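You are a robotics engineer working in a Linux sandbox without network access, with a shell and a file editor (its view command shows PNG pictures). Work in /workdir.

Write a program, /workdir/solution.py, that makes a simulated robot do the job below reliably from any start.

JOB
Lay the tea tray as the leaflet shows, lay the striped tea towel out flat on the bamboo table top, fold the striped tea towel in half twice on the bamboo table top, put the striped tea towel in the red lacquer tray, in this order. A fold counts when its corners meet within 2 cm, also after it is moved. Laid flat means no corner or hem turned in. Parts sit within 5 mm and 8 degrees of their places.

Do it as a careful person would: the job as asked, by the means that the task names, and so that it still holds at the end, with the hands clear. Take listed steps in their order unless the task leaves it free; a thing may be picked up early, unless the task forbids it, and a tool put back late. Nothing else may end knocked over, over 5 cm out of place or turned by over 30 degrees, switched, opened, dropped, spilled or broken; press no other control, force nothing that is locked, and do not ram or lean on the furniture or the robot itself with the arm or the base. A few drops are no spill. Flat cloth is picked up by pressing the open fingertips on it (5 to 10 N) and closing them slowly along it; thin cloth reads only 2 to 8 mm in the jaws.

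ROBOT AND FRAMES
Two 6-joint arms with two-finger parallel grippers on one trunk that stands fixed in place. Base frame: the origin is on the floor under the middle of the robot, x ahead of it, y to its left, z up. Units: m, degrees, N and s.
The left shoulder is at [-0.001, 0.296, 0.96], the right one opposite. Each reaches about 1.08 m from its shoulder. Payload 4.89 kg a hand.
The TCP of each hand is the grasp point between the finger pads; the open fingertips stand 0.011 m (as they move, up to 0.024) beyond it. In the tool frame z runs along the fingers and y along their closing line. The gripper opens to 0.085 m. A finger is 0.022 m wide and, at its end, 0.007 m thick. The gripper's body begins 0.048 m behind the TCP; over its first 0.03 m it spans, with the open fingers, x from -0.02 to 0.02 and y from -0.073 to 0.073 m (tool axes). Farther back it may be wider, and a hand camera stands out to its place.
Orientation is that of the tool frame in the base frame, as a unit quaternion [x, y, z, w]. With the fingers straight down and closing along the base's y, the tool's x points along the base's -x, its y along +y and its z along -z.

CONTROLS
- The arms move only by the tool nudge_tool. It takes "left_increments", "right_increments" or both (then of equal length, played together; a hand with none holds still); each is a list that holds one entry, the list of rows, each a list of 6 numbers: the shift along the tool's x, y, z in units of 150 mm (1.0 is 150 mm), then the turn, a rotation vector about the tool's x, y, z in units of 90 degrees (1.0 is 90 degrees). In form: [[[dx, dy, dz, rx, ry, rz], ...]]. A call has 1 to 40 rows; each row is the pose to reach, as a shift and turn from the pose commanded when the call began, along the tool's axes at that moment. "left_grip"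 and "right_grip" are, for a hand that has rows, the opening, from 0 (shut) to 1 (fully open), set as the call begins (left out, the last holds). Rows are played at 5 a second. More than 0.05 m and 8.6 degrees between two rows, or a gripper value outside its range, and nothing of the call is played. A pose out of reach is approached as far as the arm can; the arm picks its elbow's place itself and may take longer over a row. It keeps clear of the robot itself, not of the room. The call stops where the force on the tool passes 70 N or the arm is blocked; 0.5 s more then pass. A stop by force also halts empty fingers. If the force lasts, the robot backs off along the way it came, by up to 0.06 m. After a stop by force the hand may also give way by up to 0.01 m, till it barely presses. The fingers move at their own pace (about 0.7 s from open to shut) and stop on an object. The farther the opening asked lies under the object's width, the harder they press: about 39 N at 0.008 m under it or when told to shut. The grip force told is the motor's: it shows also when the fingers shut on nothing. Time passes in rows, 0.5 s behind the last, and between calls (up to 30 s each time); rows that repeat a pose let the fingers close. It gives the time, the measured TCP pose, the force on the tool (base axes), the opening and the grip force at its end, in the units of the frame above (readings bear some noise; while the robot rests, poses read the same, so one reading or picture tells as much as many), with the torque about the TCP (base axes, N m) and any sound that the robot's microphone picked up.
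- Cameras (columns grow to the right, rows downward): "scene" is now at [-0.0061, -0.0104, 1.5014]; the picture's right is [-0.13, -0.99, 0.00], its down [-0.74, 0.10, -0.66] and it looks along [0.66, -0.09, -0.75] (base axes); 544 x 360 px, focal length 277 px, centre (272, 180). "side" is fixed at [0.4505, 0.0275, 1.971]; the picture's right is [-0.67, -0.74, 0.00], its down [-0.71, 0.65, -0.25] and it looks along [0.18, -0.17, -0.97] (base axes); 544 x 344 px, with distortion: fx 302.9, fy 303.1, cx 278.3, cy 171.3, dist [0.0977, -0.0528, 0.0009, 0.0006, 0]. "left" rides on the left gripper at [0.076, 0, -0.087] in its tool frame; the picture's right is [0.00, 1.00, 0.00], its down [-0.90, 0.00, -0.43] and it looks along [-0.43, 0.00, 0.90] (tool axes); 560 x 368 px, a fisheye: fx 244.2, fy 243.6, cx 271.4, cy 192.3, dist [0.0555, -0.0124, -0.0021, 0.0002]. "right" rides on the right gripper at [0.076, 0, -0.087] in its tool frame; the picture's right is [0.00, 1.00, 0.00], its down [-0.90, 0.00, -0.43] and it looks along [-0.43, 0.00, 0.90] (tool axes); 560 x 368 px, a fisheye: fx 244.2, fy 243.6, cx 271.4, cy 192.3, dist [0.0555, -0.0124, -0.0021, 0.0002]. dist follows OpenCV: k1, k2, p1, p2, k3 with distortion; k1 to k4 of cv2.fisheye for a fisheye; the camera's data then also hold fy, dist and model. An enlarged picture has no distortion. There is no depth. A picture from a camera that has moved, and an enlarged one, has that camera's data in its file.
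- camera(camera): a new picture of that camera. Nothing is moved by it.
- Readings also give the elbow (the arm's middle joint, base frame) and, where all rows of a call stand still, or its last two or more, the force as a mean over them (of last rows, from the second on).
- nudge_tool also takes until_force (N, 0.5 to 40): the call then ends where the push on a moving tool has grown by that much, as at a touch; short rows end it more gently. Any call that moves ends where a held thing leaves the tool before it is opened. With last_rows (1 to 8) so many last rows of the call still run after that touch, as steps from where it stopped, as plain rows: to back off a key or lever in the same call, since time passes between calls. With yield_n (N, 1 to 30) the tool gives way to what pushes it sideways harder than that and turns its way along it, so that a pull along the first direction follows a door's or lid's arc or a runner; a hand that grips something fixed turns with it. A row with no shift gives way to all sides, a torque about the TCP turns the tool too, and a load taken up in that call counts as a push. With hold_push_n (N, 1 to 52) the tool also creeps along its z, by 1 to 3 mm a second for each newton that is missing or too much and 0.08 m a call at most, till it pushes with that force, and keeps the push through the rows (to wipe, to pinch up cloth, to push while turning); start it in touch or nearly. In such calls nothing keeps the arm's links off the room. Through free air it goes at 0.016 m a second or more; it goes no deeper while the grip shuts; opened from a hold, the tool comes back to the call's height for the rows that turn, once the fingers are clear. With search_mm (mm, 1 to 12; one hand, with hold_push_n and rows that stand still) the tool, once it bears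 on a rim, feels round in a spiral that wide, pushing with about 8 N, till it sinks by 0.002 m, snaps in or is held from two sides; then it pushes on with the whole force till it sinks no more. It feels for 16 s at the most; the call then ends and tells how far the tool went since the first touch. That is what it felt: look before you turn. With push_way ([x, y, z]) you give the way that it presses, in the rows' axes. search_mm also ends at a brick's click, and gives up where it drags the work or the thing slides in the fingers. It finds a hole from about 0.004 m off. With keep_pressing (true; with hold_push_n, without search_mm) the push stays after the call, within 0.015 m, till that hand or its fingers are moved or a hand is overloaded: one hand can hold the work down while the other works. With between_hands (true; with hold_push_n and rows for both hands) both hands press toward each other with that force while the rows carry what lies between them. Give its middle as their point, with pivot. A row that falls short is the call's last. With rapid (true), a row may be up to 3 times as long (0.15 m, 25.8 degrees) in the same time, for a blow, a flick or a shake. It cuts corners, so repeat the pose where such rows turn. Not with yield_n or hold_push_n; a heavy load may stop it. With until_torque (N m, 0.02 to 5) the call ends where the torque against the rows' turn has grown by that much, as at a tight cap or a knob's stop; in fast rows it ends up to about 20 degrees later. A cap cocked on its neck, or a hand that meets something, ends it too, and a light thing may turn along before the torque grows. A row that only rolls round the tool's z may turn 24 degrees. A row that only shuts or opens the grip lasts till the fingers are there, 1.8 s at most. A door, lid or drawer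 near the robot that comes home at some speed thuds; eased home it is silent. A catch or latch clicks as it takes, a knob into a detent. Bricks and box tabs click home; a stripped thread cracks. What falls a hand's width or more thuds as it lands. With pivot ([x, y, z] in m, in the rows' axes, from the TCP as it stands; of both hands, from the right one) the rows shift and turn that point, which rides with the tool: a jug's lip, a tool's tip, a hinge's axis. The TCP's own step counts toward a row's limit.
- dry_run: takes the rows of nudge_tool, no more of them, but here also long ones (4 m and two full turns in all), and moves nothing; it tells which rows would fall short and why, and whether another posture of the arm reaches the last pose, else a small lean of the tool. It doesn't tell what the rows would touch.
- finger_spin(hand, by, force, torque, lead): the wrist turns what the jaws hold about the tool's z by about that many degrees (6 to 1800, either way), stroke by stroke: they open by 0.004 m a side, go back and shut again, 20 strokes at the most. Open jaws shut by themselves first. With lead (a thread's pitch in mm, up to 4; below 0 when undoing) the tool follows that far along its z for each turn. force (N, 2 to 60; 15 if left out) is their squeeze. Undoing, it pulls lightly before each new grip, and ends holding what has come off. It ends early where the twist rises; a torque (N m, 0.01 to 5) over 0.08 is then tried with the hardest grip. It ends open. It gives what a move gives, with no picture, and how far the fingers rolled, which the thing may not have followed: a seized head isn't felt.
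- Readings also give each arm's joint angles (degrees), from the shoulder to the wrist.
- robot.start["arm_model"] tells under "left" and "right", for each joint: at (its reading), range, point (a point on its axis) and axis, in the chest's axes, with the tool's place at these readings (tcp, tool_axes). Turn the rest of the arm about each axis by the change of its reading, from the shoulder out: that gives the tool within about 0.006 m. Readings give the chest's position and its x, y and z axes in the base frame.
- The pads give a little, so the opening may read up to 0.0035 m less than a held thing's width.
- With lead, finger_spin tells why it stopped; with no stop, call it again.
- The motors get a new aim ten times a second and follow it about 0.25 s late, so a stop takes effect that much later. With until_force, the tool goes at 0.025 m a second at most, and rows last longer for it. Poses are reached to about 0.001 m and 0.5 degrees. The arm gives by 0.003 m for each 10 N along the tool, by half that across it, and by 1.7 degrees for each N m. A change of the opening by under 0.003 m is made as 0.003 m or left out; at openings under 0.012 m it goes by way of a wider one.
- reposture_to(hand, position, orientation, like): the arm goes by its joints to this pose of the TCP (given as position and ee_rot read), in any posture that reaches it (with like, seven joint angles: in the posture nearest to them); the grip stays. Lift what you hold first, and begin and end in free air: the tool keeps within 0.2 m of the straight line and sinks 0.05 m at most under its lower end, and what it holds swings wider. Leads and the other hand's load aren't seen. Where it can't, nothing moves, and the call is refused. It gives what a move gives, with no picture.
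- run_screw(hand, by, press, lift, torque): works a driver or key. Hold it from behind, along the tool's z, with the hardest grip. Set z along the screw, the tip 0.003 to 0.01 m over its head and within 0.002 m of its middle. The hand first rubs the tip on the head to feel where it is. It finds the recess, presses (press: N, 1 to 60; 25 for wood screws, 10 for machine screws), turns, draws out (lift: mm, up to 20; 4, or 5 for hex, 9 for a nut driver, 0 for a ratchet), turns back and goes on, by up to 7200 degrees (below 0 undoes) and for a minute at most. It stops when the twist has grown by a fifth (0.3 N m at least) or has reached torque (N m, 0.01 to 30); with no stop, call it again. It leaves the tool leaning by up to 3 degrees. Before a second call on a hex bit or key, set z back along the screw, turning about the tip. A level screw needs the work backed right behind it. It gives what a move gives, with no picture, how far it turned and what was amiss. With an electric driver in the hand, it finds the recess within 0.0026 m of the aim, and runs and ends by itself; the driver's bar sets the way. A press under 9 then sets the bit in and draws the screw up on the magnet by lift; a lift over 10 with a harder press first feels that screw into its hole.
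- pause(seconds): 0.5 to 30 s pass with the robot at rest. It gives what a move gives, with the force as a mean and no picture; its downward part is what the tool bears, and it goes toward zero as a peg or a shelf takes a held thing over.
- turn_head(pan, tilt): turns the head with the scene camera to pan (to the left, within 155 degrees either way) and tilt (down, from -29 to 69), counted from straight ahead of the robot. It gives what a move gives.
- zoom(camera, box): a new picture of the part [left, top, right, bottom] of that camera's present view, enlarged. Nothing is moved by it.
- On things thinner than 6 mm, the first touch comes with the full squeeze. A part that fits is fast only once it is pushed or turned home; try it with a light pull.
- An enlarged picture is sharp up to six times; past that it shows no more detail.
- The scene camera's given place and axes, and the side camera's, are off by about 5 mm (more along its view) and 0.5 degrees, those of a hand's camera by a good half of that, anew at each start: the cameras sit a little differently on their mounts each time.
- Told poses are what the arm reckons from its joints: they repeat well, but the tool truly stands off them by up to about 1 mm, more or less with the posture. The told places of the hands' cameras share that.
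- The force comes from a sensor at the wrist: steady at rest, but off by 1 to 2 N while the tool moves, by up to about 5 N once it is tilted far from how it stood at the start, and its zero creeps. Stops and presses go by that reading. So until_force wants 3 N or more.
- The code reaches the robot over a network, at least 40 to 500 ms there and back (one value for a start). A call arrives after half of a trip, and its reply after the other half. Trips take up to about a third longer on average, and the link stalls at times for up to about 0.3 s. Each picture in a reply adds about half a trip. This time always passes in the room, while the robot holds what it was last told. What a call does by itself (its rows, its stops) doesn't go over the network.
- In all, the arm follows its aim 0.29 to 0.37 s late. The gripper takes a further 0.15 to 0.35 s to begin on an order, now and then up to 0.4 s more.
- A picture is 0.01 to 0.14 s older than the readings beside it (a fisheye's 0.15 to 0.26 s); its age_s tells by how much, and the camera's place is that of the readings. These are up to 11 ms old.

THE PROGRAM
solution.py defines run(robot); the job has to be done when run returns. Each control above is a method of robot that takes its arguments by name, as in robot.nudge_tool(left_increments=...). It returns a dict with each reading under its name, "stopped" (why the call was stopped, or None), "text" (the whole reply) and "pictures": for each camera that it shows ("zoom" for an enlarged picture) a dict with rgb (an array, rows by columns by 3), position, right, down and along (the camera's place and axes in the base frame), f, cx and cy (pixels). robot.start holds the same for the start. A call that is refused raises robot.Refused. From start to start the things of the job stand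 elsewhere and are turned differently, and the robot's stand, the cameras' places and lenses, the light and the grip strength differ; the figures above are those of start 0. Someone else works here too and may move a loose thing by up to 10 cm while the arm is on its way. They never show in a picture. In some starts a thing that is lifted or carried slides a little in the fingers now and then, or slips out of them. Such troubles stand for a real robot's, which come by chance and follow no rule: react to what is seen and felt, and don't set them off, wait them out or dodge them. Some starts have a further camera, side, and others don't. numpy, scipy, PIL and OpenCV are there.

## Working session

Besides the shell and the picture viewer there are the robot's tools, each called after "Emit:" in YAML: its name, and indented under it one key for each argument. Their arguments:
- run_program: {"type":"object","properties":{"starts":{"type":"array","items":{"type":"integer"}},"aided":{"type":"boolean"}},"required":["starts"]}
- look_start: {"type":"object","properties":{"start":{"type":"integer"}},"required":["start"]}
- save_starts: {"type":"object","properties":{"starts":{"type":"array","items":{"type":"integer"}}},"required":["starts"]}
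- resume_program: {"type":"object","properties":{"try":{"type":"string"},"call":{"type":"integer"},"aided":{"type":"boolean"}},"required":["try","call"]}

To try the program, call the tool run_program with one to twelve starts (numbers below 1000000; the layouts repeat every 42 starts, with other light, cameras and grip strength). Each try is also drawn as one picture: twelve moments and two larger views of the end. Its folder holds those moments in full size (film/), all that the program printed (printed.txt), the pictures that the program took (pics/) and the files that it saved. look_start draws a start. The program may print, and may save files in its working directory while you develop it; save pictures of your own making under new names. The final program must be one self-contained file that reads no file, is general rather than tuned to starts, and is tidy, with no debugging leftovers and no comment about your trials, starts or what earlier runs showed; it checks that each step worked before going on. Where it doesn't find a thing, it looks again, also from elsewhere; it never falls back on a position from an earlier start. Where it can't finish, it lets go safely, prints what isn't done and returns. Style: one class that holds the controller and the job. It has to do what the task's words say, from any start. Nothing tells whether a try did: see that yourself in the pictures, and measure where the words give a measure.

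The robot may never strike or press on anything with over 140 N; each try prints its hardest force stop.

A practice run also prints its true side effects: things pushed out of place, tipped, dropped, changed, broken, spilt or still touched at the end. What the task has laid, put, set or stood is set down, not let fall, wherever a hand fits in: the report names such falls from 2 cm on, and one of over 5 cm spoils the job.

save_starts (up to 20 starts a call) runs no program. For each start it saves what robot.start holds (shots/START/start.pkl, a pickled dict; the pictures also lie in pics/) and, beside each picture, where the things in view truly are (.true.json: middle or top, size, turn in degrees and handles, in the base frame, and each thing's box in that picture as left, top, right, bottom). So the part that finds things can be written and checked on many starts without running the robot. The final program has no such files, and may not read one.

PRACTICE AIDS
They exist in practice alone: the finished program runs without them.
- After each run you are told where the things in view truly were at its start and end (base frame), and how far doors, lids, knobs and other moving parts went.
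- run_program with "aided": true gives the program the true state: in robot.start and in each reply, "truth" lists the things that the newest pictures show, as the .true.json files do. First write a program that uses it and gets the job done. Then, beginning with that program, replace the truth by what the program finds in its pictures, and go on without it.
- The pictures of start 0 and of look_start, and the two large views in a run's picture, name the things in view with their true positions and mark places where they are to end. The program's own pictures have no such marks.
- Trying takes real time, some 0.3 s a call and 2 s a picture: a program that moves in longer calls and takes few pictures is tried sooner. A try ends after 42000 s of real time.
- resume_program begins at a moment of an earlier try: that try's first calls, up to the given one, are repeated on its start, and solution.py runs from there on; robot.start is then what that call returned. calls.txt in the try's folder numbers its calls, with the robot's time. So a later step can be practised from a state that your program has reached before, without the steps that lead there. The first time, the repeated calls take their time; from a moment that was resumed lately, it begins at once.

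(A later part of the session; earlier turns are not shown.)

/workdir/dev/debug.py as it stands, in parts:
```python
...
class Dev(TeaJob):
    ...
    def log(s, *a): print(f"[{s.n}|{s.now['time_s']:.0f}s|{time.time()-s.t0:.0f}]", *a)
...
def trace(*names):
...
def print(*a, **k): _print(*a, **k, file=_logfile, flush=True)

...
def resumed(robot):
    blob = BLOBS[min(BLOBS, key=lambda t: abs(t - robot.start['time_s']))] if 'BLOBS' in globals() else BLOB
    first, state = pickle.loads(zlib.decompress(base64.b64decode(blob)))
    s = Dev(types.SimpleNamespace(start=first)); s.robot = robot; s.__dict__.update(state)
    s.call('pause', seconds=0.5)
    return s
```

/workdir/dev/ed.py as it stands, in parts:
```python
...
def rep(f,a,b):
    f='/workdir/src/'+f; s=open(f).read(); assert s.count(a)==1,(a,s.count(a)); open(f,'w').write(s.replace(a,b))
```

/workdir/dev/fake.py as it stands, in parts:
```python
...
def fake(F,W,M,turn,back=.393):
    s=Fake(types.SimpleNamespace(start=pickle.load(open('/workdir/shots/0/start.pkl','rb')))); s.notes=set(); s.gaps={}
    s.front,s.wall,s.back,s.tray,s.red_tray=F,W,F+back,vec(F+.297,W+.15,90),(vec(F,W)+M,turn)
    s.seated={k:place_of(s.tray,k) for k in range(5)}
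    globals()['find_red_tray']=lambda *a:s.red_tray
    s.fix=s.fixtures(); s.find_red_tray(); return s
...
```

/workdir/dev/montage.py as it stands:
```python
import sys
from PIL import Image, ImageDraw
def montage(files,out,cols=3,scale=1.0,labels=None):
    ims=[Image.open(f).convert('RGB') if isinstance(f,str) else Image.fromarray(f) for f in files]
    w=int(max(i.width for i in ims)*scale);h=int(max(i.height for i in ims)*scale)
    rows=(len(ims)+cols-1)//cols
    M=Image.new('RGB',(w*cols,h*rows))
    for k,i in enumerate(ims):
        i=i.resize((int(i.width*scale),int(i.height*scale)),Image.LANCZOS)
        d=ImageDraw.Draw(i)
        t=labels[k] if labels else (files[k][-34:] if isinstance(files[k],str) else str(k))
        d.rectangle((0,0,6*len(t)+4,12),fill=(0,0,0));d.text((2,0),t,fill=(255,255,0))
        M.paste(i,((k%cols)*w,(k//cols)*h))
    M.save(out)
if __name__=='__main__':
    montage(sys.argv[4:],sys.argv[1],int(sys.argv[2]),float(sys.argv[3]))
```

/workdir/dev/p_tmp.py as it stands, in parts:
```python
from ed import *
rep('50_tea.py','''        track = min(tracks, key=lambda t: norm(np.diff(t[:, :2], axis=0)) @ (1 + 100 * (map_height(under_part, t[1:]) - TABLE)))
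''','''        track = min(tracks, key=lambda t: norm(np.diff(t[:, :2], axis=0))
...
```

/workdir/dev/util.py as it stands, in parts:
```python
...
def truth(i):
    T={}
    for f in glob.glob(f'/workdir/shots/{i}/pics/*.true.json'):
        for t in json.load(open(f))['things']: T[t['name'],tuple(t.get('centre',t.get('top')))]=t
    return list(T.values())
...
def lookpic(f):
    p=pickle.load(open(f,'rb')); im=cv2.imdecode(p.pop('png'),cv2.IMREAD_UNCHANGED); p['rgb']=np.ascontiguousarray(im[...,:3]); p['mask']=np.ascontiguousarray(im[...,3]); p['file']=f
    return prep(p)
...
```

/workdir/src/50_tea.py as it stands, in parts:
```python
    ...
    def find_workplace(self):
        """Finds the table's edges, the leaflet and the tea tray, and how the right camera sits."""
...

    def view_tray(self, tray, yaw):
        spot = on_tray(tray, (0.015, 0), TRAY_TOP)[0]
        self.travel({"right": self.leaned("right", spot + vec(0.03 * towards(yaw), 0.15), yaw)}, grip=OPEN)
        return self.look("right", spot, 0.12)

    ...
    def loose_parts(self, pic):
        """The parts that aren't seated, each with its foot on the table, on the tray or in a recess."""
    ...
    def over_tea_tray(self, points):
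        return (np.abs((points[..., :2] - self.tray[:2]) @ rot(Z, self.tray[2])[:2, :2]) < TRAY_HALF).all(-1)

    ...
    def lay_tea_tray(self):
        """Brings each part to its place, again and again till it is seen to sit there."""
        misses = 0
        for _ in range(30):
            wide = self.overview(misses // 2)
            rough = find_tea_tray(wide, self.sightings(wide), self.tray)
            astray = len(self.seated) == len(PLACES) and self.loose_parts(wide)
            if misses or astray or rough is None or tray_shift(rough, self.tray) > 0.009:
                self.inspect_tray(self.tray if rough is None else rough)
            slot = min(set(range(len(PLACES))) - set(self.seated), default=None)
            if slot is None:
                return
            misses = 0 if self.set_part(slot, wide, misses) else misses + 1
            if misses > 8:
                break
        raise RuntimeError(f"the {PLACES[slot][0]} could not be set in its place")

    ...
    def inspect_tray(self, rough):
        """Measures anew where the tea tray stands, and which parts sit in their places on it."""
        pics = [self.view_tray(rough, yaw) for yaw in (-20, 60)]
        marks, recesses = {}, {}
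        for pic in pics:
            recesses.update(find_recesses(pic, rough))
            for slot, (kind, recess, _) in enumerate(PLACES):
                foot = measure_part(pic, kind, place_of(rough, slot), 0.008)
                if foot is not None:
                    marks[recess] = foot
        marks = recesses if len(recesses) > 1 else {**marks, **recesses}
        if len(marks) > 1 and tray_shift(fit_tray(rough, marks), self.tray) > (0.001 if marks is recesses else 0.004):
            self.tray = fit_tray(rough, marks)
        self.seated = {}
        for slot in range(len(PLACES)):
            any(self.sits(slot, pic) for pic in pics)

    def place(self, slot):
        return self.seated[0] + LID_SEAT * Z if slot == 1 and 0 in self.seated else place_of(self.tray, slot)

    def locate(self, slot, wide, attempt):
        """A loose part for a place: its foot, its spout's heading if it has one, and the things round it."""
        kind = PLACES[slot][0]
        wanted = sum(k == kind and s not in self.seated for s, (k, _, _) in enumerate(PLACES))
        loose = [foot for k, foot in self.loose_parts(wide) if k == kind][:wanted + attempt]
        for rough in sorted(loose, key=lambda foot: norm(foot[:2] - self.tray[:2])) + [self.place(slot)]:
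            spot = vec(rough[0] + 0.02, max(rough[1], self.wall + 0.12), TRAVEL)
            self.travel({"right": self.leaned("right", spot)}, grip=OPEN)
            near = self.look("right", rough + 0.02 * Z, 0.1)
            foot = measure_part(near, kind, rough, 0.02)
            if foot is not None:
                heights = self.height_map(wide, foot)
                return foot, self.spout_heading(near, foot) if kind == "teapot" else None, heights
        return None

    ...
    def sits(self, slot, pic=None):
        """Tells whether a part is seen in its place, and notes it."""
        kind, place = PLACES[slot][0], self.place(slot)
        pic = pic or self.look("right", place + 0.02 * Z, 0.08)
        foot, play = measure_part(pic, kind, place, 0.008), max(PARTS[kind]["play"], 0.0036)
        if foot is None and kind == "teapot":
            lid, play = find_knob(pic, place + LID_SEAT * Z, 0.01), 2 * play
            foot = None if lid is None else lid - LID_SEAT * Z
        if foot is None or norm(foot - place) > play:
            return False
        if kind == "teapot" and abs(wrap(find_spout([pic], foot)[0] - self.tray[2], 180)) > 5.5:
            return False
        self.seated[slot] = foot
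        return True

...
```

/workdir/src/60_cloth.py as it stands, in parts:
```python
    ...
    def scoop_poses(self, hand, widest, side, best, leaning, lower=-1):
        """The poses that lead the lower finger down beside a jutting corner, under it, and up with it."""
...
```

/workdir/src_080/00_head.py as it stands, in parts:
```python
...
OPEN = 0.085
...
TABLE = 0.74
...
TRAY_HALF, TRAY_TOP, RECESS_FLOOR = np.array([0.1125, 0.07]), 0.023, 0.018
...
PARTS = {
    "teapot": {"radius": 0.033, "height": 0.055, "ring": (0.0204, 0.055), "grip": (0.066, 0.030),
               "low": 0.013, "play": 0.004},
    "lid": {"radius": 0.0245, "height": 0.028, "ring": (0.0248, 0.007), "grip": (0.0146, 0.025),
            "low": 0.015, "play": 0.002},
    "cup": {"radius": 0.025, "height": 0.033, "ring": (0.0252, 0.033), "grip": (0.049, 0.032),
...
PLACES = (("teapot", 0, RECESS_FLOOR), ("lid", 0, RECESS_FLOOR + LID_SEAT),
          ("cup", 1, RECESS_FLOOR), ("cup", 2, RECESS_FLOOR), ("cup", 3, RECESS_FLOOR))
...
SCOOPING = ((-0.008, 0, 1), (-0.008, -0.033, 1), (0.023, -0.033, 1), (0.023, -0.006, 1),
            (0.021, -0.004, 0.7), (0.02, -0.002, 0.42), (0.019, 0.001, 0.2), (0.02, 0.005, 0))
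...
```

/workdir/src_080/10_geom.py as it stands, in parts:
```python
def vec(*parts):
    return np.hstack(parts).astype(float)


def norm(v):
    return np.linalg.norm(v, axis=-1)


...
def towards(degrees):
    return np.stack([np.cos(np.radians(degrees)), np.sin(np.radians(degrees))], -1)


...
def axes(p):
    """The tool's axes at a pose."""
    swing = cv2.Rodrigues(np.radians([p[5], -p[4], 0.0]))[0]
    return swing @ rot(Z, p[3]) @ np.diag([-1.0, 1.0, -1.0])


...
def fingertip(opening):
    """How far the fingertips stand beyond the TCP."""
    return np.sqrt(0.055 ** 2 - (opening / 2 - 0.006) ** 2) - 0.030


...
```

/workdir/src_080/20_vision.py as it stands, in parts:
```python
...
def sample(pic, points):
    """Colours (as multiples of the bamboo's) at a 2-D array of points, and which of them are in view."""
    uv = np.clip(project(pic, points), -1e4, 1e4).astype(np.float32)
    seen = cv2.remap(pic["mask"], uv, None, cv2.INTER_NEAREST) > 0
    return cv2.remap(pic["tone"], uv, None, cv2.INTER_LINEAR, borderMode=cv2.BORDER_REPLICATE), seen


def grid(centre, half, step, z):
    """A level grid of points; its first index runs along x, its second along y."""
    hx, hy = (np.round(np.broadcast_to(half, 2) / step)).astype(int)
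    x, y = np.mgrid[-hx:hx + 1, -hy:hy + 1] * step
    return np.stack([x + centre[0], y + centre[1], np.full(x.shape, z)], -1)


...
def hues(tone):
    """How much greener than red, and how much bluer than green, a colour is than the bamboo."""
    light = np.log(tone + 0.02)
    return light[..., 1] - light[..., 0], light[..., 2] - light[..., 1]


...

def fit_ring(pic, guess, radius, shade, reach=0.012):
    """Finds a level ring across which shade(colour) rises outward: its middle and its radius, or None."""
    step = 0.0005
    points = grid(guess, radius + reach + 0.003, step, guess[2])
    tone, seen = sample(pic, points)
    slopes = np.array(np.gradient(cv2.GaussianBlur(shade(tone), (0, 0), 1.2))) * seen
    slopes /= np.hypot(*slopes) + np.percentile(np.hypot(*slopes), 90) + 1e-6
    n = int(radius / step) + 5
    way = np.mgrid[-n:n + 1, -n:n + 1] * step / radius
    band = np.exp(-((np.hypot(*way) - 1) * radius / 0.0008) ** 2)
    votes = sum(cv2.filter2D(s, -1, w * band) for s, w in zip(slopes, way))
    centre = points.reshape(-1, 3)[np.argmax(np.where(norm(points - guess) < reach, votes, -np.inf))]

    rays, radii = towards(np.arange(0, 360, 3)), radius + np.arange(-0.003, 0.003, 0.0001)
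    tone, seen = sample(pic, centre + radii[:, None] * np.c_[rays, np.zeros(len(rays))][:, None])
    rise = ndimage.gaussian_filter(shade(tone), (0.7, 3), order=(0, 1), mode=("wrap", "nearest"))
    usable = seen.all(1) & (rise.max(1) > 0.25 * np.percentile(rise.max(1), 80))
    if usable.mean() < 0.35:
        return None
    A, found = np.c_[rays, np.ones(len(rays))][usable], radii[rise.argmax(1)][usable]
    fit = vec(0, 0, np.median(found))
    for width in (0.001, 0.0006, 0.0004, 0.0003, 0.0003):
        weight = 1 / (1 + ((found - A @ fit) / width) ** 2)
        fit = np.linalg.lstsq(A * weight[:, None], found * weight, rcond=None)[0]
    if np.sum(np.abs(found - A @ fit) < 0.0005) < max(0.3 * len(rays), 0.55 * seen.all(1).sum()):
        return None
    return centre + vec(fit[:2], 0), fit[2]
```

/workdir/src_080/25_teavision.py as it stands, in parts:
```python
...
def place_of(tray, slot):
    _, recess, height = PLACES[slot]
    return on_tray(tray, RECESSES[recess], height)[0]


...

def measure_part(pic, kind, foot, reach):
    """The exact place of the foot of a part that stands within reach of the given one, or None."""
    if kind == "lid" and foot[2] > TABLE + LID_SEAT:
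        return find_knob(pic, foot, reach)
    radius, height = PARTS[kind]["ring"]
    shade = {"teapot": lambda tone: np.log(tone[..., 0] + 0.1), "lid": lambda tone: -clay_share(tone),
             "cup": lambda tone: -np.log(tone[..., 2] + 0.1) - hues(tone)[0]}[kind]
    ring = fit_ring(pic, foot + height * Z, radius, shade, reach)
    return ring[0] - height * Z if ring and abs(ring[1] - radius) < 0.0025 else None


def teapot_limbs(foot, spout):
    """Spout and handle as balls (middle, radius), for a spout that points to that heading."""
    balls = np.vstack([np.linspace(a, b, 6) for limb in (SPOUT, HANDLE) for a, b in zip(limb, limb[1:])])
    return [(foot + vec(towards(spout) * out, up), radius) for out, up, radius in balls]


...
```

```bash
cd /workdir; cat src/30_clothvision.py | sed -n 1,200p; cat dev/fake.py | head -40
```

```text
def stripe_pale(tone):
    green, blue = hues(tone)
    return (green > 0.08) & (blue > 0.19) & (blue + green > 0.29)


def towel_view(pic, centre, half, front, back=np.inf, height=0.002):
    """The table from above: its points, and which of them are towel, teal cloth, paper, and in view.
    What is pale before the table's front or behind the leaflet's foot is no stripe."""
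    points = grid(centre, half, VIEW_STEP, TABLE + height)
    tone, seen = sample(pic, points)
    teal = grown(grown(materials(tone)["teal"] & seen & (tone[..., 0] < 0.75), -1), 1)
    pale = stripe_pale(tone) & seen & (points[..., 0] > front)
    cloth = grown(grown(teal | pale & grown(teal, 11) & (points[..., 0] < back - 0.004), 2), -2)
    cloth = grown(grown(ndimage.binary_fill_holes(cloth), -1), 1)
    paper = grown(largest(grown(pale & ~cloth, -4), points[..., 0] > back), 4)
    return {"points": points, "towel": largest(cloth, teal), "teal": teal, "paper": paper, "seen": seen}


def covered(view):
    """The area that the towel covers, as a share of its whole."""
    return view["towel"].sum() * VIEW_STEP ** 2 / TOWEL.prod()


def extent(view):
    """The towel's greatest length as it lies."""
    return np.ptp(view["points"][view["towel"]][:, :2] @ towards(np.arange(0, 180, 10)).T, axis=0).max()


def outline(view):
    """The towel's outline in even steps, anticlockwise, and where it is the towel's own edge."""
    contours, _ = cv2.findContours(view["towel"].astype(np.uint8), cv2.RETR_EXTERNAL, cv2.CHAIN_APPROX_NONE)
    if not contours or len(contours[0]) < 60:
        return np.zeros((0, 2)), np.zeros(0, bool)
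    j, i = contours[0][:, 0].T
    line = ndimage.gaussian_filter1d(view["points"][i, j, :2], 1.0, axis=0, mode="wrap")
    own = ndimage.binary_erosion(view["seen"], iterations=3)[i, j]
    along = vec(0, np.cumsum(norm(np.diff(line, axis=0))))
    even = np.arange(0, along[-1], VIEW_STEP)
    return np.stack([np.interp(even, along, c) for c in line.T], 1), np.interp(even, along, own) > 0.5


def stripe_edges(view, inside):
    """The stripes' edges within a mask, as complex numbers: the squares of the tone's slopes."""
    gx, gy = np.gradient(cv2.GaussianBlur(view["teal"].astype(np.float32), (0, 0), 1.5))
    return ((gx + 1j * gy) ** 2)[inside]


def stripe_heading(view, centre, radius):
    """Which way the stripes run about a point."""
    inside = grown(view["towel"], -3) & (norm(view["points"][..., :2] - centre[:2]) < radius)
    return np.angle(stripe_edges(view, inside).sum(), deg=True) / 2 + 90


def rucked(view):
    """Whether stripes bend or break off well inside the outline, as they do where the top layer is out of place."""
    edges = stripe_edges(view, grown(view["towel"], -8))
    askew = np.abs(np.angle(edges * edges.sum().conj(), deg=True)) > 50
    return np.sqrt(np.abs(edges[askew])).sum() * VIEW_STEP > 0.02


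def find_tips(view):
    """The points of the outline as (tip, inward way, flaw); a true corner lying flat has a flaw under 1.
    The tip is where the hems meet, even if the cloth is curled there."""
    line, own = outline(view)
    before, after = (np.roll(line, k, axis=0) - line for k in (22, -22))
    angles = (heading(before.T) - heading(after.T)) % 360
    tips, steps = [], np.arange(12, 32)
    for i in np.flatnonzero((angles < 135) & (angles == ndimage.minimum_filter1d(angles, 31, mode="wrap"))):
        arms = [(i + side * steps) % len(line) for side in (-1, 1)]
        if not own[i] or own[np.hstack(arms)].mean() < 0.7:
            continue
        fits = [np.polyfit(steps, line[arm], 1) for arm in arms]
        (a, p), (b, q) = [(unit(slope), start) for slope, start in fits]
        bent = max(norm(np.vander(steps, 2) @ fit - line[arm]).max() for fit, arm in zip(fits, arms))
        meeting = p + a * np.linalg.lstsq(np.c_[a, -b], q - p, rcond=None)[0][0]
        blunt, inward = norm(meeting - line).min(), unit(a + b)
        flaws = (abs((heading(a) - heading(b)) % 360 - 90) / 20, bent / 0.003, blunt / 0.015)
        tips.append((meeting if blunt < 0.014 else line[i], inward, norm(flaws)))
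    return tips


def end_of(view, line, way):
    """The towel's outermost point in some way, and the way from there into the cloth."""
    tip = line[np.argmax(line @ way)]
    cloth = view["points"][view["towel"]][:, :2]
    return tip, unit(cloth[norm(cloth - tip) < 0.05].mean(0) - tip)


def plain_length(view, start, way):
    """How far a narrow band runs from a point before it meets a stripe or leaves the cloth."""
    band = np.arange(0.01, 0.15, VIEW_STEP)[:, None, None] * towards(way) + np.outer((-0.004, 0.004), towards(way + 90))
    cells = np.moveaxis((start + band - view["points"][0, 0, :2]) / VIEW_STEP, -1, 0)
    return VIEW_STEP * np.cumprod(ndimage.map_coordinates(view["teal"], cells, order=0).all(1)).sum()


def short_edges(view):
    """The short edges that lie open behind a doubled towel, the clearest first; no stripe crosses them.
    For each: the hand for its corner, the corner, the ways along it and into the cloth, and its other end."""
    (line, _), edges = outline(view), []
    for tip, middle, flaw in find_tips(view):
        for hand in HANDS:
            along, inward = towards(heading(middle) + 45 * SIDE[hand] * np.array([1, -1]))
            plain = max(plain_length(view, tip + depth * inward, heading(along) + askew)
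                        for depth in (0.02, 0.026) for askew in (-8, 0, 8))
            beside = (np.abs((line - tip) @ inward) < 0.07) & (norm(line - tip) < TOWEL[1] + 0.02)
            end = end_of(view, line[beside], along - 0.3 * inward)
            lacking = abs(norm(end[0] - tip) - TOWEL[1])
            crossing = wrap(stripe_heading(view, tip + 0.08 * along + 0.02 * inward, 0.04) - heading(along), 180)
            if flaw < 2 and tip[0] > line[:, 0].mean() and (plain > 0.07 or abs(crossing) < 25) and lacking < 0.08:
                edges.append((flaw + 20 * lacking - 10 * plain, hand, tip, along, inward, end))
    return [edge[1:] for edge in sorted(edges, key=lambda edge: edge[0])]


def lies_open(view):
    """Whether most of the towel is spread, with its stripes running across the table's depth."""
    middle = view["points"][view["towel"]].mean(0)
    return covered(view) > 0.65 and abs(wrap(stripe_heading(view, middle, 0.12) - 90, 180)) < 30


def edge_ends(view, way):
    """For each hand, its corner of the edge that faces that way: (tip, way along the hem, way inward)."""
    (line, _), tips, ends = outline(view), find_tips(view), {}
    turn = wrap(stripe_heading(view, line.mean(0), 0.12) - 90, 180)
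    for hand in HANDS:
        outward = towards(heading(way + SIDE[hand] * Y) + turn)
        end = line[np.argmax(line @ outward)]
        near = [t for t in tips if norm(t[0] - end) < 0.025 and t[1] @ outward < -0.9]
        tip, inward, _ = min(near + [(end, -outward, 3.0)], key=lambda t: t[2])
        ends[hand] = (tip, *towards(heading(inward) + 45 * SIDE[hand] * way[0] * np.array([1, -1])))
    return ends


def fit_sheet(view):
    """The four corners of the towel as it lies (near right, far right, far left, near left), and the
    largest distance between its outline and the straight sides, away from the corners."""
    line, own = outline(view)
    if len(line) == 0 or own.mean() < 0.9:
        return None
    box = cv2.boxPoints(cv2.minAreaRect(line.astype(np.float32))).astype(float)
    corners = box[np.argsort(heading((box - box.mean(0)).T))]
    for _ in range(2):
        sides = []
        nearest = side_distances(line, corners).argmin(0)
        for k in range(4):
            if np.sum(nearest == k) < 10:
                return None
            sides.append(cv2.fitLine(1000 * line[nearest == k], cv2.DIST_HUBER, 0, 0.01, 0.001).reshape(2, 2))
        corners = np.array([p + a * np.linalg.lstsq(np.c_[a, -b], q - p, rcond=None)[0][0]
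                            for (a, p), (b, q) in zip(np.roll(sides, 1, axis=0), sides)]) / 1000
    plain = line[norm(line - corners[:, None]).min(0) > 0.04]
    return corners, np.percentile(vec(0, side_distances(plain, corners).min(0)), 99)


def lies_as(view, size, slack=0.016, blunt=0.013, over=(0.012, 0.012)):
    """The towel's corners if it covers a neat rectangle of that size (along x, along y), else None."""
    sheet, uneven = fit_sheet(view) or (None, np.inf)
    if uneven > slack or (corner_gaps(view, sheet) > blunt).any() or rucked(view):
        return None
    excess = norm(np.roll(sheet, -1, axis=0) - sheet) - np.tile(size, 2)
    return sheet if -slack < excess.min() and (excess < np.tile(over, 2)).all() else None


def corner_gaps(view, sheet):
    """How far the cloth stays from each corner; a curled one leaves a gap."""
    return norm(outline(view)[0] - sheet[:, None]).min(1)


def reach_beyond(pic, corner, back):
    """How far the very tip of the cloth is seen beyond the place of its far right corner."""
    points = grid(corner, 0.03, 0.0005, TABLE + 0.002)
    tone, seen = sample(pic, points)
    cloth = largest((materials(tone)["teal"] | stripe_pale(tone) & (points[..., 0] < back - 0.004)) & seen)
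    return ((points[cloth][:, :2] - corner) @ towards(-45)).max(initial=0)


def side_distances(points, corners):
    sides = (np.roll(corners, -1, axis=0) - corners)[:, None]
    offsets = points - corners[:, None]
    share = np.clip((offsets * sides).sum(-1) / (sides ** 2).sum(-1), 0, 1)
    return norm(offsets - share[..., None] * sides)


def find_red_tray(pic, centre):
    """The red tray's middle and the heading of its length, or None."""
    points = grid(centre, 0.35, VIEW_STEP, TABLE + RED_RIM)
    tone, seen = sample(pic, points)
    red = largest(grown(grown(grown(materials(tone)["red"] & seen, 3), -6), 3))
    if red.sum() < 0.25 * RED_TRAY.prod() / VIEW_STEP ** 2:
        return None
    middle, size, angle = cv2.minAreaRect(points[red][:, :2].astype(np.float32))
    if np.abs(np.sort(size)[::-1] - RED_TRAY).max() > 0.015:
        return None
    return np.array(middle), wrap(angle + 90 * (size[0] < size[1]), 180)


def depth_in(red_tray, points):
    """How far inside the red tray's outline points lie."""
    middle, turn = red_tray
exec(open('/workdir/dev/util.py').read())
exec(compile(''.join(open(f).read() for f in sorted(glob.glob('/workdir/src/[4-8]*.py'))),'job','exec'))
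import types,traceback
class Fake(TeaJob):
    def play(s,rows,grip=None,**o):
        s.now=dict(s.now); who=[f.name for f in traceback.extract_stack() if f.filename=='job'][:2]
        for k in list(range(0,len(next(iter(rows.values()))),3))+[-1]:
            for h,P in rows.items():
                j=s.posture(h,P[k])
                if j is None:
                    j=s.joints(h)
                    s.notes.add((h,*who,str((P[k]-vec(s.front,s.lane,TABLE,0,0,0)).round(2).tolist())))
                J=np.array(s.now[h+'_joint angles']); J[s.arm[h]['keep']]=j
                s.now.update({h+'_position':P[k][:3],h+'_ee_rot':Rotation.from_matrix(axes(P[k])).as_quat(),h+'_joint angles':J})
                if grip is not None: s.now[h+'_gripper_width']=max(grip,.004)
            B=[np.vstack([arm_balls(s.arm[h],s.joints(h)),np.c_[s.frame(h)[0]+hand_hull(s.opening(h))@s.frame(h)[1].T,np.zeros(len(hand_hull(0)))]]) for h in HANDS]
            for h,b in zip(HANDS,B):
                m,t=s.red_tray; over=(np.abs((b[:,:2]-m)@rot(Z,t)[:2,:2])<RED_TRAY/2+.003).all(1); b=b[norm(b[:,:3]-s.tip(h))>.0]
                far=norm(b[:,:3]-s.tip(h))>.06; top=np.maximum(TABLE+.018*over,map_height(s.fix,b[:,:3]))
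                c=(np.hypot(np.maximum(s.front-b[:,0],0),np.maximum(b[:,2]-top,0))-b[:,3])[far].min()
                w=forward(s.arm[h],s.joints(h))[2][4]
                if w[0]<.25 and w[2]<.865: s.gaps[('body',h,*who)]=min(round(w[2],3),s.gaps.get(('body',h,*who),1))
                w=s.wall_room(h,s.at(h),s.opening(h))
                if w is not None and w<.012: s.gaps[('wall',h,*who)]=min(round(w,3),s.gaps.get(('wall',h,*who),1))
                if c<.015: s.gaps[('room',h,*who)]=min(round(c,3),s.gaps.get(('room',h,*who),1))
            g=(norm(B[0][:,None,:3]-B[1][None,:,:3])-B[0][:,3:]-B[1][:,3]).min()
            if g<.012: s.gaps[tuple(who)]=min(round(g,3),s.gaps.get(tuple(who),1))
    def look(s,*a): return None
def fake(F,W,M,turn,back=.393):
    s=Fake(types.SimpleNamespace(start=pickle.load(open('/workdir/shots/0/start.pkl','rb')))); s.notes=set(); s.gaps={}
    s.front,s.wall,s.back,s.tray,s.red_tray=F,W,F+back,vec(F+.297,W+.15,90),(vec(F,W)+M,turn)
    s.seated={k:place_of(s.tray,k) for k in range(5)}
    globals()['find_red_tray']=lambda *a:s.red_tray
    s.fix=s.fixtures(); s.find_red_tray(); return s
def rect(c,size,a=0): return c+np.array([(-1,-1),(1,-1),(1,1),(-1,1)])*size/2@rot(Z,a)[:2,:2].T
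def one(a):
    s=fake(*a); F=s.front; c=rect(vec(F+.198,s.lane),TOWEL); out=[]
    def t(name,f):
        try: r=f(); return r
        except RuntimeError as e: out.append((name,str(e)))
```

```bash
cd /workdir; cat > dev/t73.py <<'E'
exec(open('/workdir/dev/fake.py').read().split('def rect')[0])
s=fake(.439,-.588,vec(.266,.757),-9)
P=s.scoop_poses('left',OPEN,s.wall+.52,-45,40,1)
for p,(i,h,sh) in zip(P,SCOOPING):
    o=sh*OPEN; R=axes(p); tip=p[:3]+fingertip(o)*R[:,2]; O=vec(s.front,s.wall+.52,TABLE)
    print(p[3:].round(1),'mid',(1000*(tip-O)).round(1),'low',(1000*(tip+R[:,1]*o/2-O)).round(1),'up',(1000*(tip-R[:,1]*o/2-O)).round(1))
print(axes(P[0]).round(2))
E
python3 dev/t73.py; python3 - <<'E'
import pickle
for n in (285,287,298,324,350):
    d=pickle.load(open(f'/workdir/runs/082_start33/look{n}.pkl','rb')); print(n,d['now']['left_position'],d['now']['text'][:200].replace('\n',' | '))
S=pickle.load(open('/workdir/runs/082_start33/state285.pkl','rb')); print(S['front'],S['wall'],S['lane'],S['truth']['bamboo table top'])
E
grep -h "TOWEL faces" runs/082_*/log.txt runs/079_*/log.txt | grep -E " 0\.(4|5)[0-9]* 0" | sed 's/.*\] 0/0/' | awk '{printf "%s%s ", $3,$4}'
```

```text
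[ 45.   28.3 -28.3] mid [ 13.2 -15.   27.3] low [-9.8  8.   0. ] up [ 36.3 -38.   54.6]
[ 45.   28.3 -28.3] mid [ 13.2 -15.   -5.7] low [ -9.8   8.  -33. ] up [ 36.3 -38.   21.6]
[ 45.   28.3 -28.3] mid [ 13.2 -46.   -5.7] low [ -9.8 -23.  -33. ] up [ 36.3 -69.   21.6]
[ 45.   28.3 -28.3] mid [ 13.2 -46.   21.3] low [ -9.8 -23.   -6. ] up [ 36.3 -69.   48.6]
[ 45.   28.3 -28.3] mid [  6.3 -37.1  15.1] low [ -9.8 -21.   -4. ] up [ 22.5 -53.2  34.2]
[ 45.   28.3 -28.3] mid [ -0.1 -29.7   9.5] low [ -9.8 -20.   -2. ] up [  9.6 -39.3  20.9]
[ 45.   28.3 -28.3] mid [ -5.2 -23.6   6.5] low [ -9.8 -19.    1. ] up [ -0.6 -28.2  11.9]
[ 45.   28.3 -28.3] mid [ -6. -20.   5.] low [ -6. -20.   5.] up [ -6. -20.   5.]
[[-0.71 -0.54  0.45]
 [-0.71  0.54 -0.45]
 [-0.   -0.64 -0.77]]
285 [0.4892, 0.3001, 1.0113] time_s: 661.9 | left_position: [0.4892, 0.3001, 1.0113] | left_ee_rot: [0.004, 1.0, -0.002, 0.0] | left_force: [-0.2, -0.4, 0.0] | left_wrist_torque: [0.05, -0.05, 0.0] | left_gripper_width: 0.0853 | left_gripper
287 [0.4892, 0.3001, 1.0112] time_s: 664.3 | left_position: [0.4892, 0.3001, 1.0112] | left_ee_rot: [0.004, 1.0, -0.002, 0.0] | left_force: [0.2, -0.4, 0.0] | left_wrist_torque: [0.05, 0.01, 0.0] | left_gripper_width: 0.0853 | left_gripper_f
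298 [0.4451, -0.072, 0.7758] time_s: 687.4 | left_position: [0.4451, -0.072, 0.7758] | left_ee_rot: [-0.36, 0.868, -0.316, 0.128] | left_force: [-1.4, -2.9, 0.1] | left_wrist_torque: [0.22, 0.02, 0.2] | left_gripper_width: 0.0853 | left_grip
324 [0.4453, -0.0759, 0.7755] time_s: 743.4 | left_position: [0.4453, -0.0759, 0.7755] | left_ee_rot: [-0.361, 0.868, -0.315, 0.13] | left_force: [-1.2, -2.9, 0.1] | left_wrist_torque: [0.19, 0.02, 0.15] | left_gripper_width: 0.0853 | left_gr
350 [0.445, -0.0717, 0.7759] time_s: 799.9 | left_position: [0.445, -0.0717, 0.7759] | left_ee_rot: [-0.359, 0.869, -0.315, 0.132] | left_force: [-2.7, -3.0, -0.2] | left_wrist_torque: [0.2, 0.08, 0.21] | left_gripper_width: 0.0853 | left_gr
0.43700000000000006 -0.589 -0.1387089593822698 [{'name': 'bamboo table top', 'top': [0.784, -0.12, 0.74], 'size': [0.93, 0.69], 'yaw': -90.0}]
[0.0025,0.0025] [0.0029,0.0029] [0.0028,0.0024] [0.0023,0.0026] [0.0023,0.0029] [0.0026,0.0026] [0.0029,0.0029] [0.0023,0.0023] [0.0028,0.0028] [0.0024,0.0024] [0.0031,0.0023] [0.0027,0.0024] [0.0025,0.0029] [0.0028,0.0028] [0.0027,0.0027] [0.0028,0.002] [0.0032,0.0096] [0.0024,0.0028] [0.0027,0.0024] [0.0024,0.0024] 
```

```bash
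cd /workdir; cat dev/ed.py; cat dev/blob.py dev/blobs.py; cat > dev/t74.py <<'E'
exec(open('/workdir/dev/fake.py').read().split('def rect')[0])
# final tilt of parts in all aided runs
import re
for d in sorted(glob.glob('runs/0[4-8][0-9]_start*')):
    st=sorted(glob.glob(d+'/state*.pkl'))
    if not st: continue
    T=pickle.load(open(st[0],'rb'))['truth']
    for n in ('small tea cup','teapot lid','clay teapot'):
        for t in T.get(n,[]):
            if t['tilt']>1: print(d,n,t['centre'],t['tilt'])
s=fake(.489,-.638,vec(.15,.76),0); s.tray=vec(.7850,-.4850,90.58); s.seated={0:place_of(s.tray,0),1:place_of(s.tray,1)}; s.back=.88
for n in (66,68,70,72,74):
    p=lookpic(f'runs/082_start565/look{n:03d}.pkl')
    print(n,s.loose_parts(p),measure_part(p,'cup',s.place(2),.02))
E
python3 dev/t74.py
```

```text
def sub(f,a,b,new):
    f='/workdir/src/'+f; s=open(f).read(); i=s.index(a); j=s.index(b,i) if b else len(s); open(f,'w').write(s[:i]+new+s[j:])
def rep(f,a,b):
    f='/workdir/src/'+f; s=open(f).read(); assert s.count(a)==1,(a,s.count(a)); open(f,'w').write(s.replace(a,b))
# usage: blob.py start (statefile | python dict)
import sys,pickle,base64,zlib,numpy as np
st=pickle.load(open(f'/workdir/shots/{sys.argv[1]}/start.pkl','rb'))
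for p in st['pictures'].values(): p['rgb']=p['rgb']*0
state=pickle.load(open(sys.argv[2],'rb')) if sys.argv[2].endswith('.pkl') else eval(sys.argv[2])
open('/workdir/solution.py','a').write('\nBLOB=%r\n'%base64.b64encode(zlib.compress(pickle.dumps((st,state)))).decode())
# usage: blobs.py RUN_START:call ...   appends BLOBS keyed by robot time; unaided runs get a state made from the truth
import sys,pickle,base64,zlib,glob,json,os,numpy as np
out={}
for spec in sys.argv[1:]:
    r,n=spec.split(':'); k=r.split('_')[1]; d='/workdir/runs/'+r.replace('_','_start')
    st=pickle.load(open(f'/workdir/shots/{k}/start.pkl','rb'))
    for p in st['pictures'].values(): p['rgb']=p['rgb']*0
    t=[float(l.split()[1]) for l in open(d+'/calls.txt') if l.split()[0]==n][0]
    fs=[f for f in sorted(glob.glob(d+'/state*.pkl')) if int(f[-7:-4])<=int(n)]
    if fs: state=pickle.load(open(fs[-1],'rb')); state['n']=int(n)
    else:
        T={t['name']:t for f in glob.glob(f'/workdir/shots/{k}/pics/*.true.json') for t in json.load(open(f))['things']}
        top=T['bamboo table top']['top']; red=T['red lacquer tray']; front,wall=top[0]-.349,top[1]-.468
        tray=np.array([top[0]-.05,top[1]-.315,90.]); turn=red['yaw']+90
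        state=dict(n=int(n),front=front,wall=wall,back=tray[0]+.15,tray=tray,red_tray=(np.array(red['centre'][:2]),turn),
                   lane=(tray[1]+.1125+red['centre'][1]-abs(np.sin(np.radians(turn)))*.1225-np.cos(np.radians(turn))*.1075)/2)
        print(state)
    out[t]=base64.b64encode(zlib.compress(pickle.dumps((st,state)))).decode()
open('/workdir/solution.py','a').write('\nBLOBS=%r\n'%out)Traceback (most recent call last):
  File "/workdir/dev/t74.py", line 7, in <module>
    T=pickle.load(open(st[0],'rb'))['truth']
      ~~~~~~~~~~~^^^^^^^^^^^^^^^^^^
EOFError: Ran out of input
```

```bash
cd /workdir; python3 - <<'E'
s=open('dev/t74.py').read()
s=s.replace("    T=pickle.load(open(st[0],'rb'))['truth']\n","    try: T=pickle.load(open(st[0],'rb'))['truth']\n    except Exception: continue\n")
open('dev/t74.py','w').write(s)
E
python3 dev/t74.py
```

```text
runs/052_start16 small tea cup [0.699, -0.356, 0.777] 12
runs/052_start8 small tea cup [0.701, -0.517, 0.777] 11
66 [('lid', array([ 0.7893, -0.5194,  0.763 ])), ('cup', array([ 0.8123, -0.4333,  0.758 ]))] None
68 [('lid', array([0.7385, 0.234 , 0.74  ])), ('lid', array([ 0.8156, -0.5645,  0.763 ])), ('cup', array([ 0.5425, -0.482 ,  0.74  ])), ('cup', array([ 0.6125, -0.23  ,  0.74  ])), ('cup', array([ 0.8108, -0.4333,  0.758 ]))] None
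70 [('cup', array([ 0.8108, -0.4345,  0.758 ])), ('cup', array([ 0.8325, -0.624 ,  0.74  ]))] [ 0.8111 -0.4333  0.758 ]
72 [('cup', array([ 0.8105, -0.4339,  0.758 ]))] None
74 [('cup', array([ 0.8112, -0.4337,  0.758 ]))] None
```

```bash
cd /workdir; grep -E "take_part|lower_part|inspect|locate" runs/052_start8/log.txt | cut -c1-170 | tail -14; cat > dev/t75.py <<'E'
exec(open('/workdir/dev/util.py').read())
from multiprocessing import Pool
cv2.setNumThreads(1)
shade=lambda tone: -np.log(tone[..., 2] + 0.1) - hues(tone)[0]
def oval(pic,guess,radius=.0252,reach=.008):
    step = 0.0005
    points = grid(guess, radius + reach + 0.003, step, guess[2])
    tone, seen = sample(pic, points)
    slopes = np.array(np.gradient(cv2.GaussianBlur(shade(tone), (0, 0), 1.2))) * seen
    slopes /= np.hypot(*slopes) + np.percentile(np.hypot(*slopes), 90) + 1e-6
    n = int(radius / step) + 5
    way = np.mgrid[-n:n + 1, -n:n + 1] * step / radius
    band = np.exp(-((np.hypot(*way) - 1) * radius / 0.0008) ** 2)
    votes = sum(cv2.filter2D(s, -1, w * band) for s, w in zip(slopes, way))
    centre = points.reshape(-1, 3)[np.argmax(np.where(norm(points - guess) < reach, votes, -np.inf))]
    rays, radii = towards(np.arange(0, 360, 3)), radius + np.arange(-0.003, 0.003, 0.0001)
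    tone, seen = sample(pic, centre + radii[:, None] * np.c_[rays, np.zeros(len(rays))][:, None])
    rise = ndimage.gaussian_filter(shade(tone), (0.7, 3), order=(0, 1), mode=("wrap", "nearest"))
    usable = seen.all(1) & (rise.max(1) > 0.25 * np.percentile(rise.max(1), 80))
    if usable.mean() < 0.35: return None
    out=[]
    for A in (np.c_[rays, np.ones(len(rays))][usable], np.c_[rays, np.ones(len(rays)), towards(2*np.arange(0,360,3))][usable]):
        found=radii[rise.argmax(1)][usable]
        fit = np.zeros(A.shape[1]); fit[2]=np.median(found)
        for width in (0.001, 0.0006, 0.0004, 0.0003, 0.0003):
            weight = 1 / (1 + ((found - A @ fit) / width) ** 2)
            fit = np.linalg.lstsq(A * weight[:, None], found * weight, rcond=None)[0]
        out+=[np.sum(np.abs(found - A @ fit) < 0.0005)/seen.all(1).sum()]
    return out+[1000*norm(fit[3:]),seen.all(1).mean(),1000*fit[2]]
def one(d):
    R=[]
    for f in sorted(glob.glob(d+'/look*.pkl')):
        try: p=pickle.load(open(f,'rb'))
        except Exception: continue
        if p['tag'] not in('inspect_tray','lay_tea_tray') or p.get('model')=='fisheye': continue
        cups=[t for t in p['truth'].get('small tea cup',[]) if t['centre'][2]>.77 and t['tilt']<20]
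        if not cups: continue
        p=lookpic(f)
        for t in cups:
            g=vec(t['centre'][:2],TABLE+RECESS_FLOOR+.033); o=oval(p,g)
            if o: 
                e=p['position']-g
                R.append((f[5:],p['tag'],t['tilt'],np.degrees(np.arctan2(norm(e[:2]),e[2])),*o,measure_part(p,'cup',g-.033*Z,.008) is not None))
    return R
R=sum(Pool(8).map(one,sorted(glob.glob('runs/0[4-8][0-9]_start*'))),[])
pickle.dump(R,open('view/oval.pkl','wb'))
for r in R:
    if r[2]>3: print(r[0],r[1],r[2],np.array(r[3:9]).round(2),r[9])
for tag in('inspect_tray','lay_tea_tray'):
    U=np.array([r[3:] for r in R if r[2]<=3 and r[1]==tag and r[7]>.8],float); print(tag,len(U))
    for q in (0,.5,2,10,50,90,98,99.5,100): print(q,np.percentile(U,q,axis=0).round(2))
E
nproc; time python3 dev/t75.py
```

```text
[47|86s|61] take_part ['lid', [0.4794, -0.6401, 0.74], [0.4794, -0.6284, 0.7818, 90.0, -0.0, -35.0]] -> True
[50|97s|69] lower_part [[0.7359, -0.5821, 0.8478, 90.0, -0.0, -35.0]] -> 0.8475
[57|108s|77] locate [2, 'pic', 0] -> [[0.5736, -0.3838, 0.74], None, 'arr(401, 561)']
[62|118s|84] take_part ['cup', [0.5736, -0.3838, 0.74], [0.5739, -0.3837, 0.7757, 30.0, -4.3301, -2.5]] -> True
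[65|130s|93] lower_part [[0.7615, -0.4873, 0.7937, 30.0, -4.3301, -2.5]] -> 0.7935
[72|138s|101] locate [3, 'pic', 0] -> [[0.5028, -0.5681, 0.74], None, 'arr(401, 561)']
[77|148s|108] take_part ['cup', [0.5028, -0.5681, 0.74], [0.5025, -0.568, 0.7757, -15.0, 4.8296, -1.2941]] -> True
[80|159s|117] lower_part [[0.7013, -0.5187, 0.7937, -15.0, 4.8296, -1.2941]] -> 0.7948
[89|172s|127] inspect_tray [[0.7325, -0.5376, 89.7852]] -> None
[91|175s|129] locate [4, 'pic', 1] -> [[0.501, -0.2964, 0.74], None, 'arr(401, 561)']
[96|187s|138] take_part ['cup', [0.501, -0.2964, 0.74], [0.5009, -0.2961, 0.7757, 105.0, 1.2941, -4.8296]] -> True
[99|198s|147] lower_part [[0.7017, -0.4559, 0.7937, 105.0, 1.2941, -4.8296]] -> 0.7935
[108|212s|158] inspect_tray [[0.7321, -0.5377, 88.7852]] -> None
[278|617s|1082] inspect_tray [[0.7314, -0.5367, 85.7852]] -> None
2
052_start16/look096.pkl lay_tea_tray 12 [21.32  0.57  0.66  0.63  1.   25.47] True
052_start16/look100.pkl inspect_tray 12 [ 8.45  0.82  1.    0.56  1.   25.09] True
052_start16/look102.pkl inspect_tray 12 [25.07  0.31  1.    1.29  1.   25.3 ] False
052_start31/look096.pkl lay_tea_tray 11 [28.05  0.33  0.98  1.26  1.   25.65] False
052_start31/look100.pkl inspect_tray 11 [ 6.05  1.    1.    0.08  1.   25.5 ] True
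052_start31/look102.pkl inspect_tray 11 [10.8   0.54  1.    0.71  1.   24.74] False
052_start8/look083.pkl lay_tea_tray 11 [25.92  0.38  0.62  0.93  1.   25.68] False
052_start8/look087.pkl inspect_tray 11 [ 5.74  0.81  0.98  0.51  1.   25.08] True
052_start8/look089.pkl inspect_tray 11 [11.8   0.85  0.92  0.27  1.   25.73] True
052_start8/look102.pkl lay_tea_tray 11 [ 6.18  0.96  1.    0.36  0.71 25.3 ] True
052_start8/look106.pkl inspect_tray 11 [ 5.6   0.78  0.97  0.49  1.   25.09] True
052_start8/look108.pkl inspect_tray 11 [11.69  0.88  0.92  0.25  1.   25.73] True
052_start8/look276.pkl inspect_tray 11 [ 5.63  0.72  0.9   0.5   1.   25.08] True
052_start8/look278.pkl inspect_tray 11 [11.31  0.91  0.92  0.24  1.   25.71] True
082_start565/look066.pkl lay_tea_tray 11 [20.75  0.5   0.92  1.24  1.   24.31] False
082_start565/look070.pkl inspect_tray 11 [17.75  0.61  0.66  0.38  1.   25.27] True
082_start565/look072.pkl inspect_tray 11 [21.7   0.41  0.91  1.2   1.   24.63] False
082_start565/look097.pkl lay_tea_tray 13 [17.19  0.42  0.46  1.26  1.   24.3 ] False
082_start565/look101.pkl inspect_tray 13 [17.    0.25  0.35  1.38  1.   24.07] False
082_start565/look103.pkl inspect_tray 13 [20.86  0.31  0.32  0.93  1.   25.39] False
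inspect_tray 1568
0 [ 3.    0.72  0.78  0.    1.   25.02  1.  ]
0.5 [ 4.74  0.8   0.82  0.    1.   25.15  1.  ]
2 [ 5.59  0.87  0.88  0.    1.   25.18  1.  ]
10 [ 7.58  0.92  0.93  0.01  1.   25.22  1.  ]
50 [16.5   1.    1.    0.03  1.   25.31  1.  ]
90 [25.28  1.    1.    0.07  1.   25.42  1.  ]
98 [26.21  1.    1.    0.12  1.   25.47  1.  ]
99.5 [26.5   1.    1.    0.18  1.   25.5   1.  ]
100 [26.78  1.    1.    0.44  1.   25.53  1.  ]
lay_tea_tray 542
0 [ 0.57  0.78  0.8   0.    0.81 25.08  1.  ]
0.5 [ 1.31  0.78  0.82  0.    0.81 25.11  1.  ]
2 [ 2.66  0.81  0.86  0.    0.81 25.14  1.  ]
10 [15.9   0.89  0.92  0.01  0.91 25.19  1.  ]
50 [20.75  1.    1.    0.03  1.   25.26  1.  ]
90 [30.52  1.    1.    0.09  1.   25.35  1.  ]
98 [37.37  1.    1.    0.16  1.   25.43  1.  ]
99.5 [48.34  1.    1.    0.24  1.   25.46  1.  ]
100 [54.8   1.    1.    0.28  1.   25.53  1.  ]
real	0m41.681s
user	0m40.508s
sys	0m4.550s
```

```bash
cd /workdir; python3 - <<'E'
exec(open('dev/ed.py').read())
rep('20_vision.py','''def fit_ring(pic, guess, radius, shade, reach=0.012):
    """Finds a level ring across which shade(colour) rises outward: its middle and its radius, or None."""''',
'''def fit_ring(pic, guess, radius, shade, reach=0.012, roundness=0.55):
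    """Finds a level ring across which shade(colour) rises outward: its middle and its radius, or None.
    Its roundness is the share of it that has to lie on a circle."""''')
rep('20_vision.py','0.55 * seen.all(1).sum()','roundness * seen.all(1).sum()')
rep('25_teavision.py','def measure_part(pic, kind, foot, reach):','def measure_part(pic, kind, foot, reach, roundness=0.55):')
rep('25_teavision.py','radius, shade, reach)\n    return ring[0] - height','radius, shade, reach, roundness)\n    return ring[0] - height')
rep('25_teavision.py','def teapot_limbs(','''def upright_cup(pic, foot):
    """The exact foot of a cup that is seen to stand upright, or None. A leaning one shows only when seen aslant."""
    sight = pic["position"] - foot - PARTS["cup"]["height"] * Z
    return measure_part(pic, "cup", foot, 0.008, 0.68) if norm(sight[:2]) > 0.28 * sight[2] else None


def teapot_limbs(''')
rep('50_tea.py','''    def view_tray(self, tray, yaw):''','''    def view_tray(self, tray, yaw, ahead=0.03):''')
rep('50_tea.py','spot + vec(0.03 * towards(yaw), 0.15)','spot + vec(ahead * towards(yaw), 0.15)')
rep('50_tea.py','''pics = [self.view_tray(rough, yaw) for yaw in (-20, 60)]''','''pics = [self.view_tray(rough, -20, ahead=-0.035), self.view_tray(rough, 60)]''')
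rep('50_tea.py','''            astray = len(self.seated) == len(PLACES) and self.loose_parts(wide)
            if misses or astray or rough''','''            if misses or len(self.seated) == len(PLACES) or rough''')
rep('50_tea.py','''and the things round it."""
''','''and the things round it.
        A cup that leans on the tray can't be measured exactly, but it has to go before another one comes."""
''')
rep('50_tea.py','''        for rough in sorted(loose, key=lambda foot: norm(foot[:2] - self.tray[:2])) + [self.place(slot)]:
''','''        loose.sort(key=lambda foot: norm(foot[:2] - self.tray[:2]))
        loose.insert(0 if attempt and kind == "cup" else len(loose), self.place(slot))
        for rough in loose:
''')
rep('50_tea.py','''            foot = measure_part(near, kind, rough, 0.02)
''','''            foot = measure_part(near, kind, rough, 0.02)
            if foot is None and kind == "cup" and self.over_tea_tray(rough):
                foot = next((p for k, p in self.loose_parts(near) if k == kind and norm(p - rough) < 0.025), None)
''')
rep('50_tea.py','''        foot, play = measure_part(pic, kind, place, 0.008), max(PARTS[kind]["play"], 0.0036)
''','''        foot = upright_cup(pic, place) if kind == "cup" else measure_part(pic, kind, place, 0.008)
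        play = max(PARTS[kind]["play"], 0.0036)
''')
E
diff src_080/50_tea.py src/50_tea.py
cat > dev/e35.py <<'E'
trace('sits')
def parts(s,tag): s.log(tag,[(t['centre'],t['tilt']) for n in ('clay teapot','teapot lid','small tea cup') for t in s.truth.get(n,[])])
def run(robot):
    global S
    try:
        if 'BLOBS' in globals(): s=S=resumed(robot)
        else: s=S=Dev(robot); s.find_workplace()
        s.lay_tea_tray(); parts(s,'LAID'); s.log('END')
    except Exception: print(traceback.format_exc())
E
sh dev/mk.sh dev/e35.py; ls runs/052_start8/state* runs/052_start16/state* | head -30 | tr '\n' ' '
```

```text
52c52
<     def view_tray(self, tray, yaw):
---
>     def view_tray(self, tray, yaw, ahead=0.03):
54c54
<         self.travel({"right": self.leaned("right", spot + vec(0.03 * towards(yaw), 0.15), yaw)}, grip=OPEN)
---
>         self.travel({"right": self.leaned("right", spot + vec(ahead * towards(yaw), 0.15), yaw)}, grip=OPEN)
114,115c114
<             astray = len(self.seated) == len(PLACES) and self.loose_parts(wide)
<             if misses or astray or rough is None or tray_shift(rough, self.tray) > 0.009:
---
>             if misses or len(self.seated) == len(PLACES) or rough is None or tray_shift(rough, self.tray) > 0.009:
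142c141
<         pics = [self.view_tray(rough, yaw) for yaw in (-20, 60)]
---
>         pics = [self.view_tray(rough, -20, ahead=-0.035), self.view_tray(rough, 60)]
161c160,161
<         """A loose part for a place: its foot, its spout's heading if it has one, and the things round it."""
---
>         """A loose part for a place: its foot, its spout's heading if it has one, and the things round it.
>         A cup that leans on the tray can't be measured exactly, but it has to go before another one comes."""
165c165,167
<         for rough in sorted(loose, key=lambda foot: norm(foot[:2] - self.tray[:2])) + [self.place(slot)]:
---
>         loose.sort(key=lambda foot: norm(foot[:2] - self.tray[:2]))
>         loose.insert(0 if attempt and kind == "cup" else len(loose), self.place(slot))
>         for rough in loose:
169a172,173
>             if foot is None and kind == "cup" and self.over_tea_tray(rough):
>                 foot = next((p for k, p in self.loose_parts(near) if k == kind and norm(p - rough) < 0.025), None)
189c193,194
<         foot, play = measure_part(pic, kind, place, 0.008), max(PARTS[kind]["play"], 0.0036)
---
>         foot = upright_cup(pic, place) if kind == "cup" else measure_part(pic, kind, place, 0.008)
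>         play = max(PARTS[kind]["play"], 0.0036)
runs/052_start16/state107.pkl runs/052_start16/state122.pkl runs/052_start16/state137.pkl runs/052_start16/state152.pkl runs/052_start16/state165.pkl runs/052_start16/state179.pkl runs/052_start16/state192.pkl runs/052_start16/state207.pkl runs/052_start16/state220.pkl runs/052_start16/state234.pkl runs/052_start16/state247.pkl runs/052_start16/state275.pkl runs/052_start8/state113.pkl runs/052_start8/state128.pkl runs/052_start8/state143.pkl runs/052_start8/state166.pkl runs/052_start8/state177.pkl runs/052_start8/state192.pkl runs/052_start8/state202.pkl runs/052_start8/state212.pkl runs/052_start8/state229.pkl runs/052_start8/state241.pkl runs/052_start8/state251.pkl runs/052_start8/state272.pkl 
```

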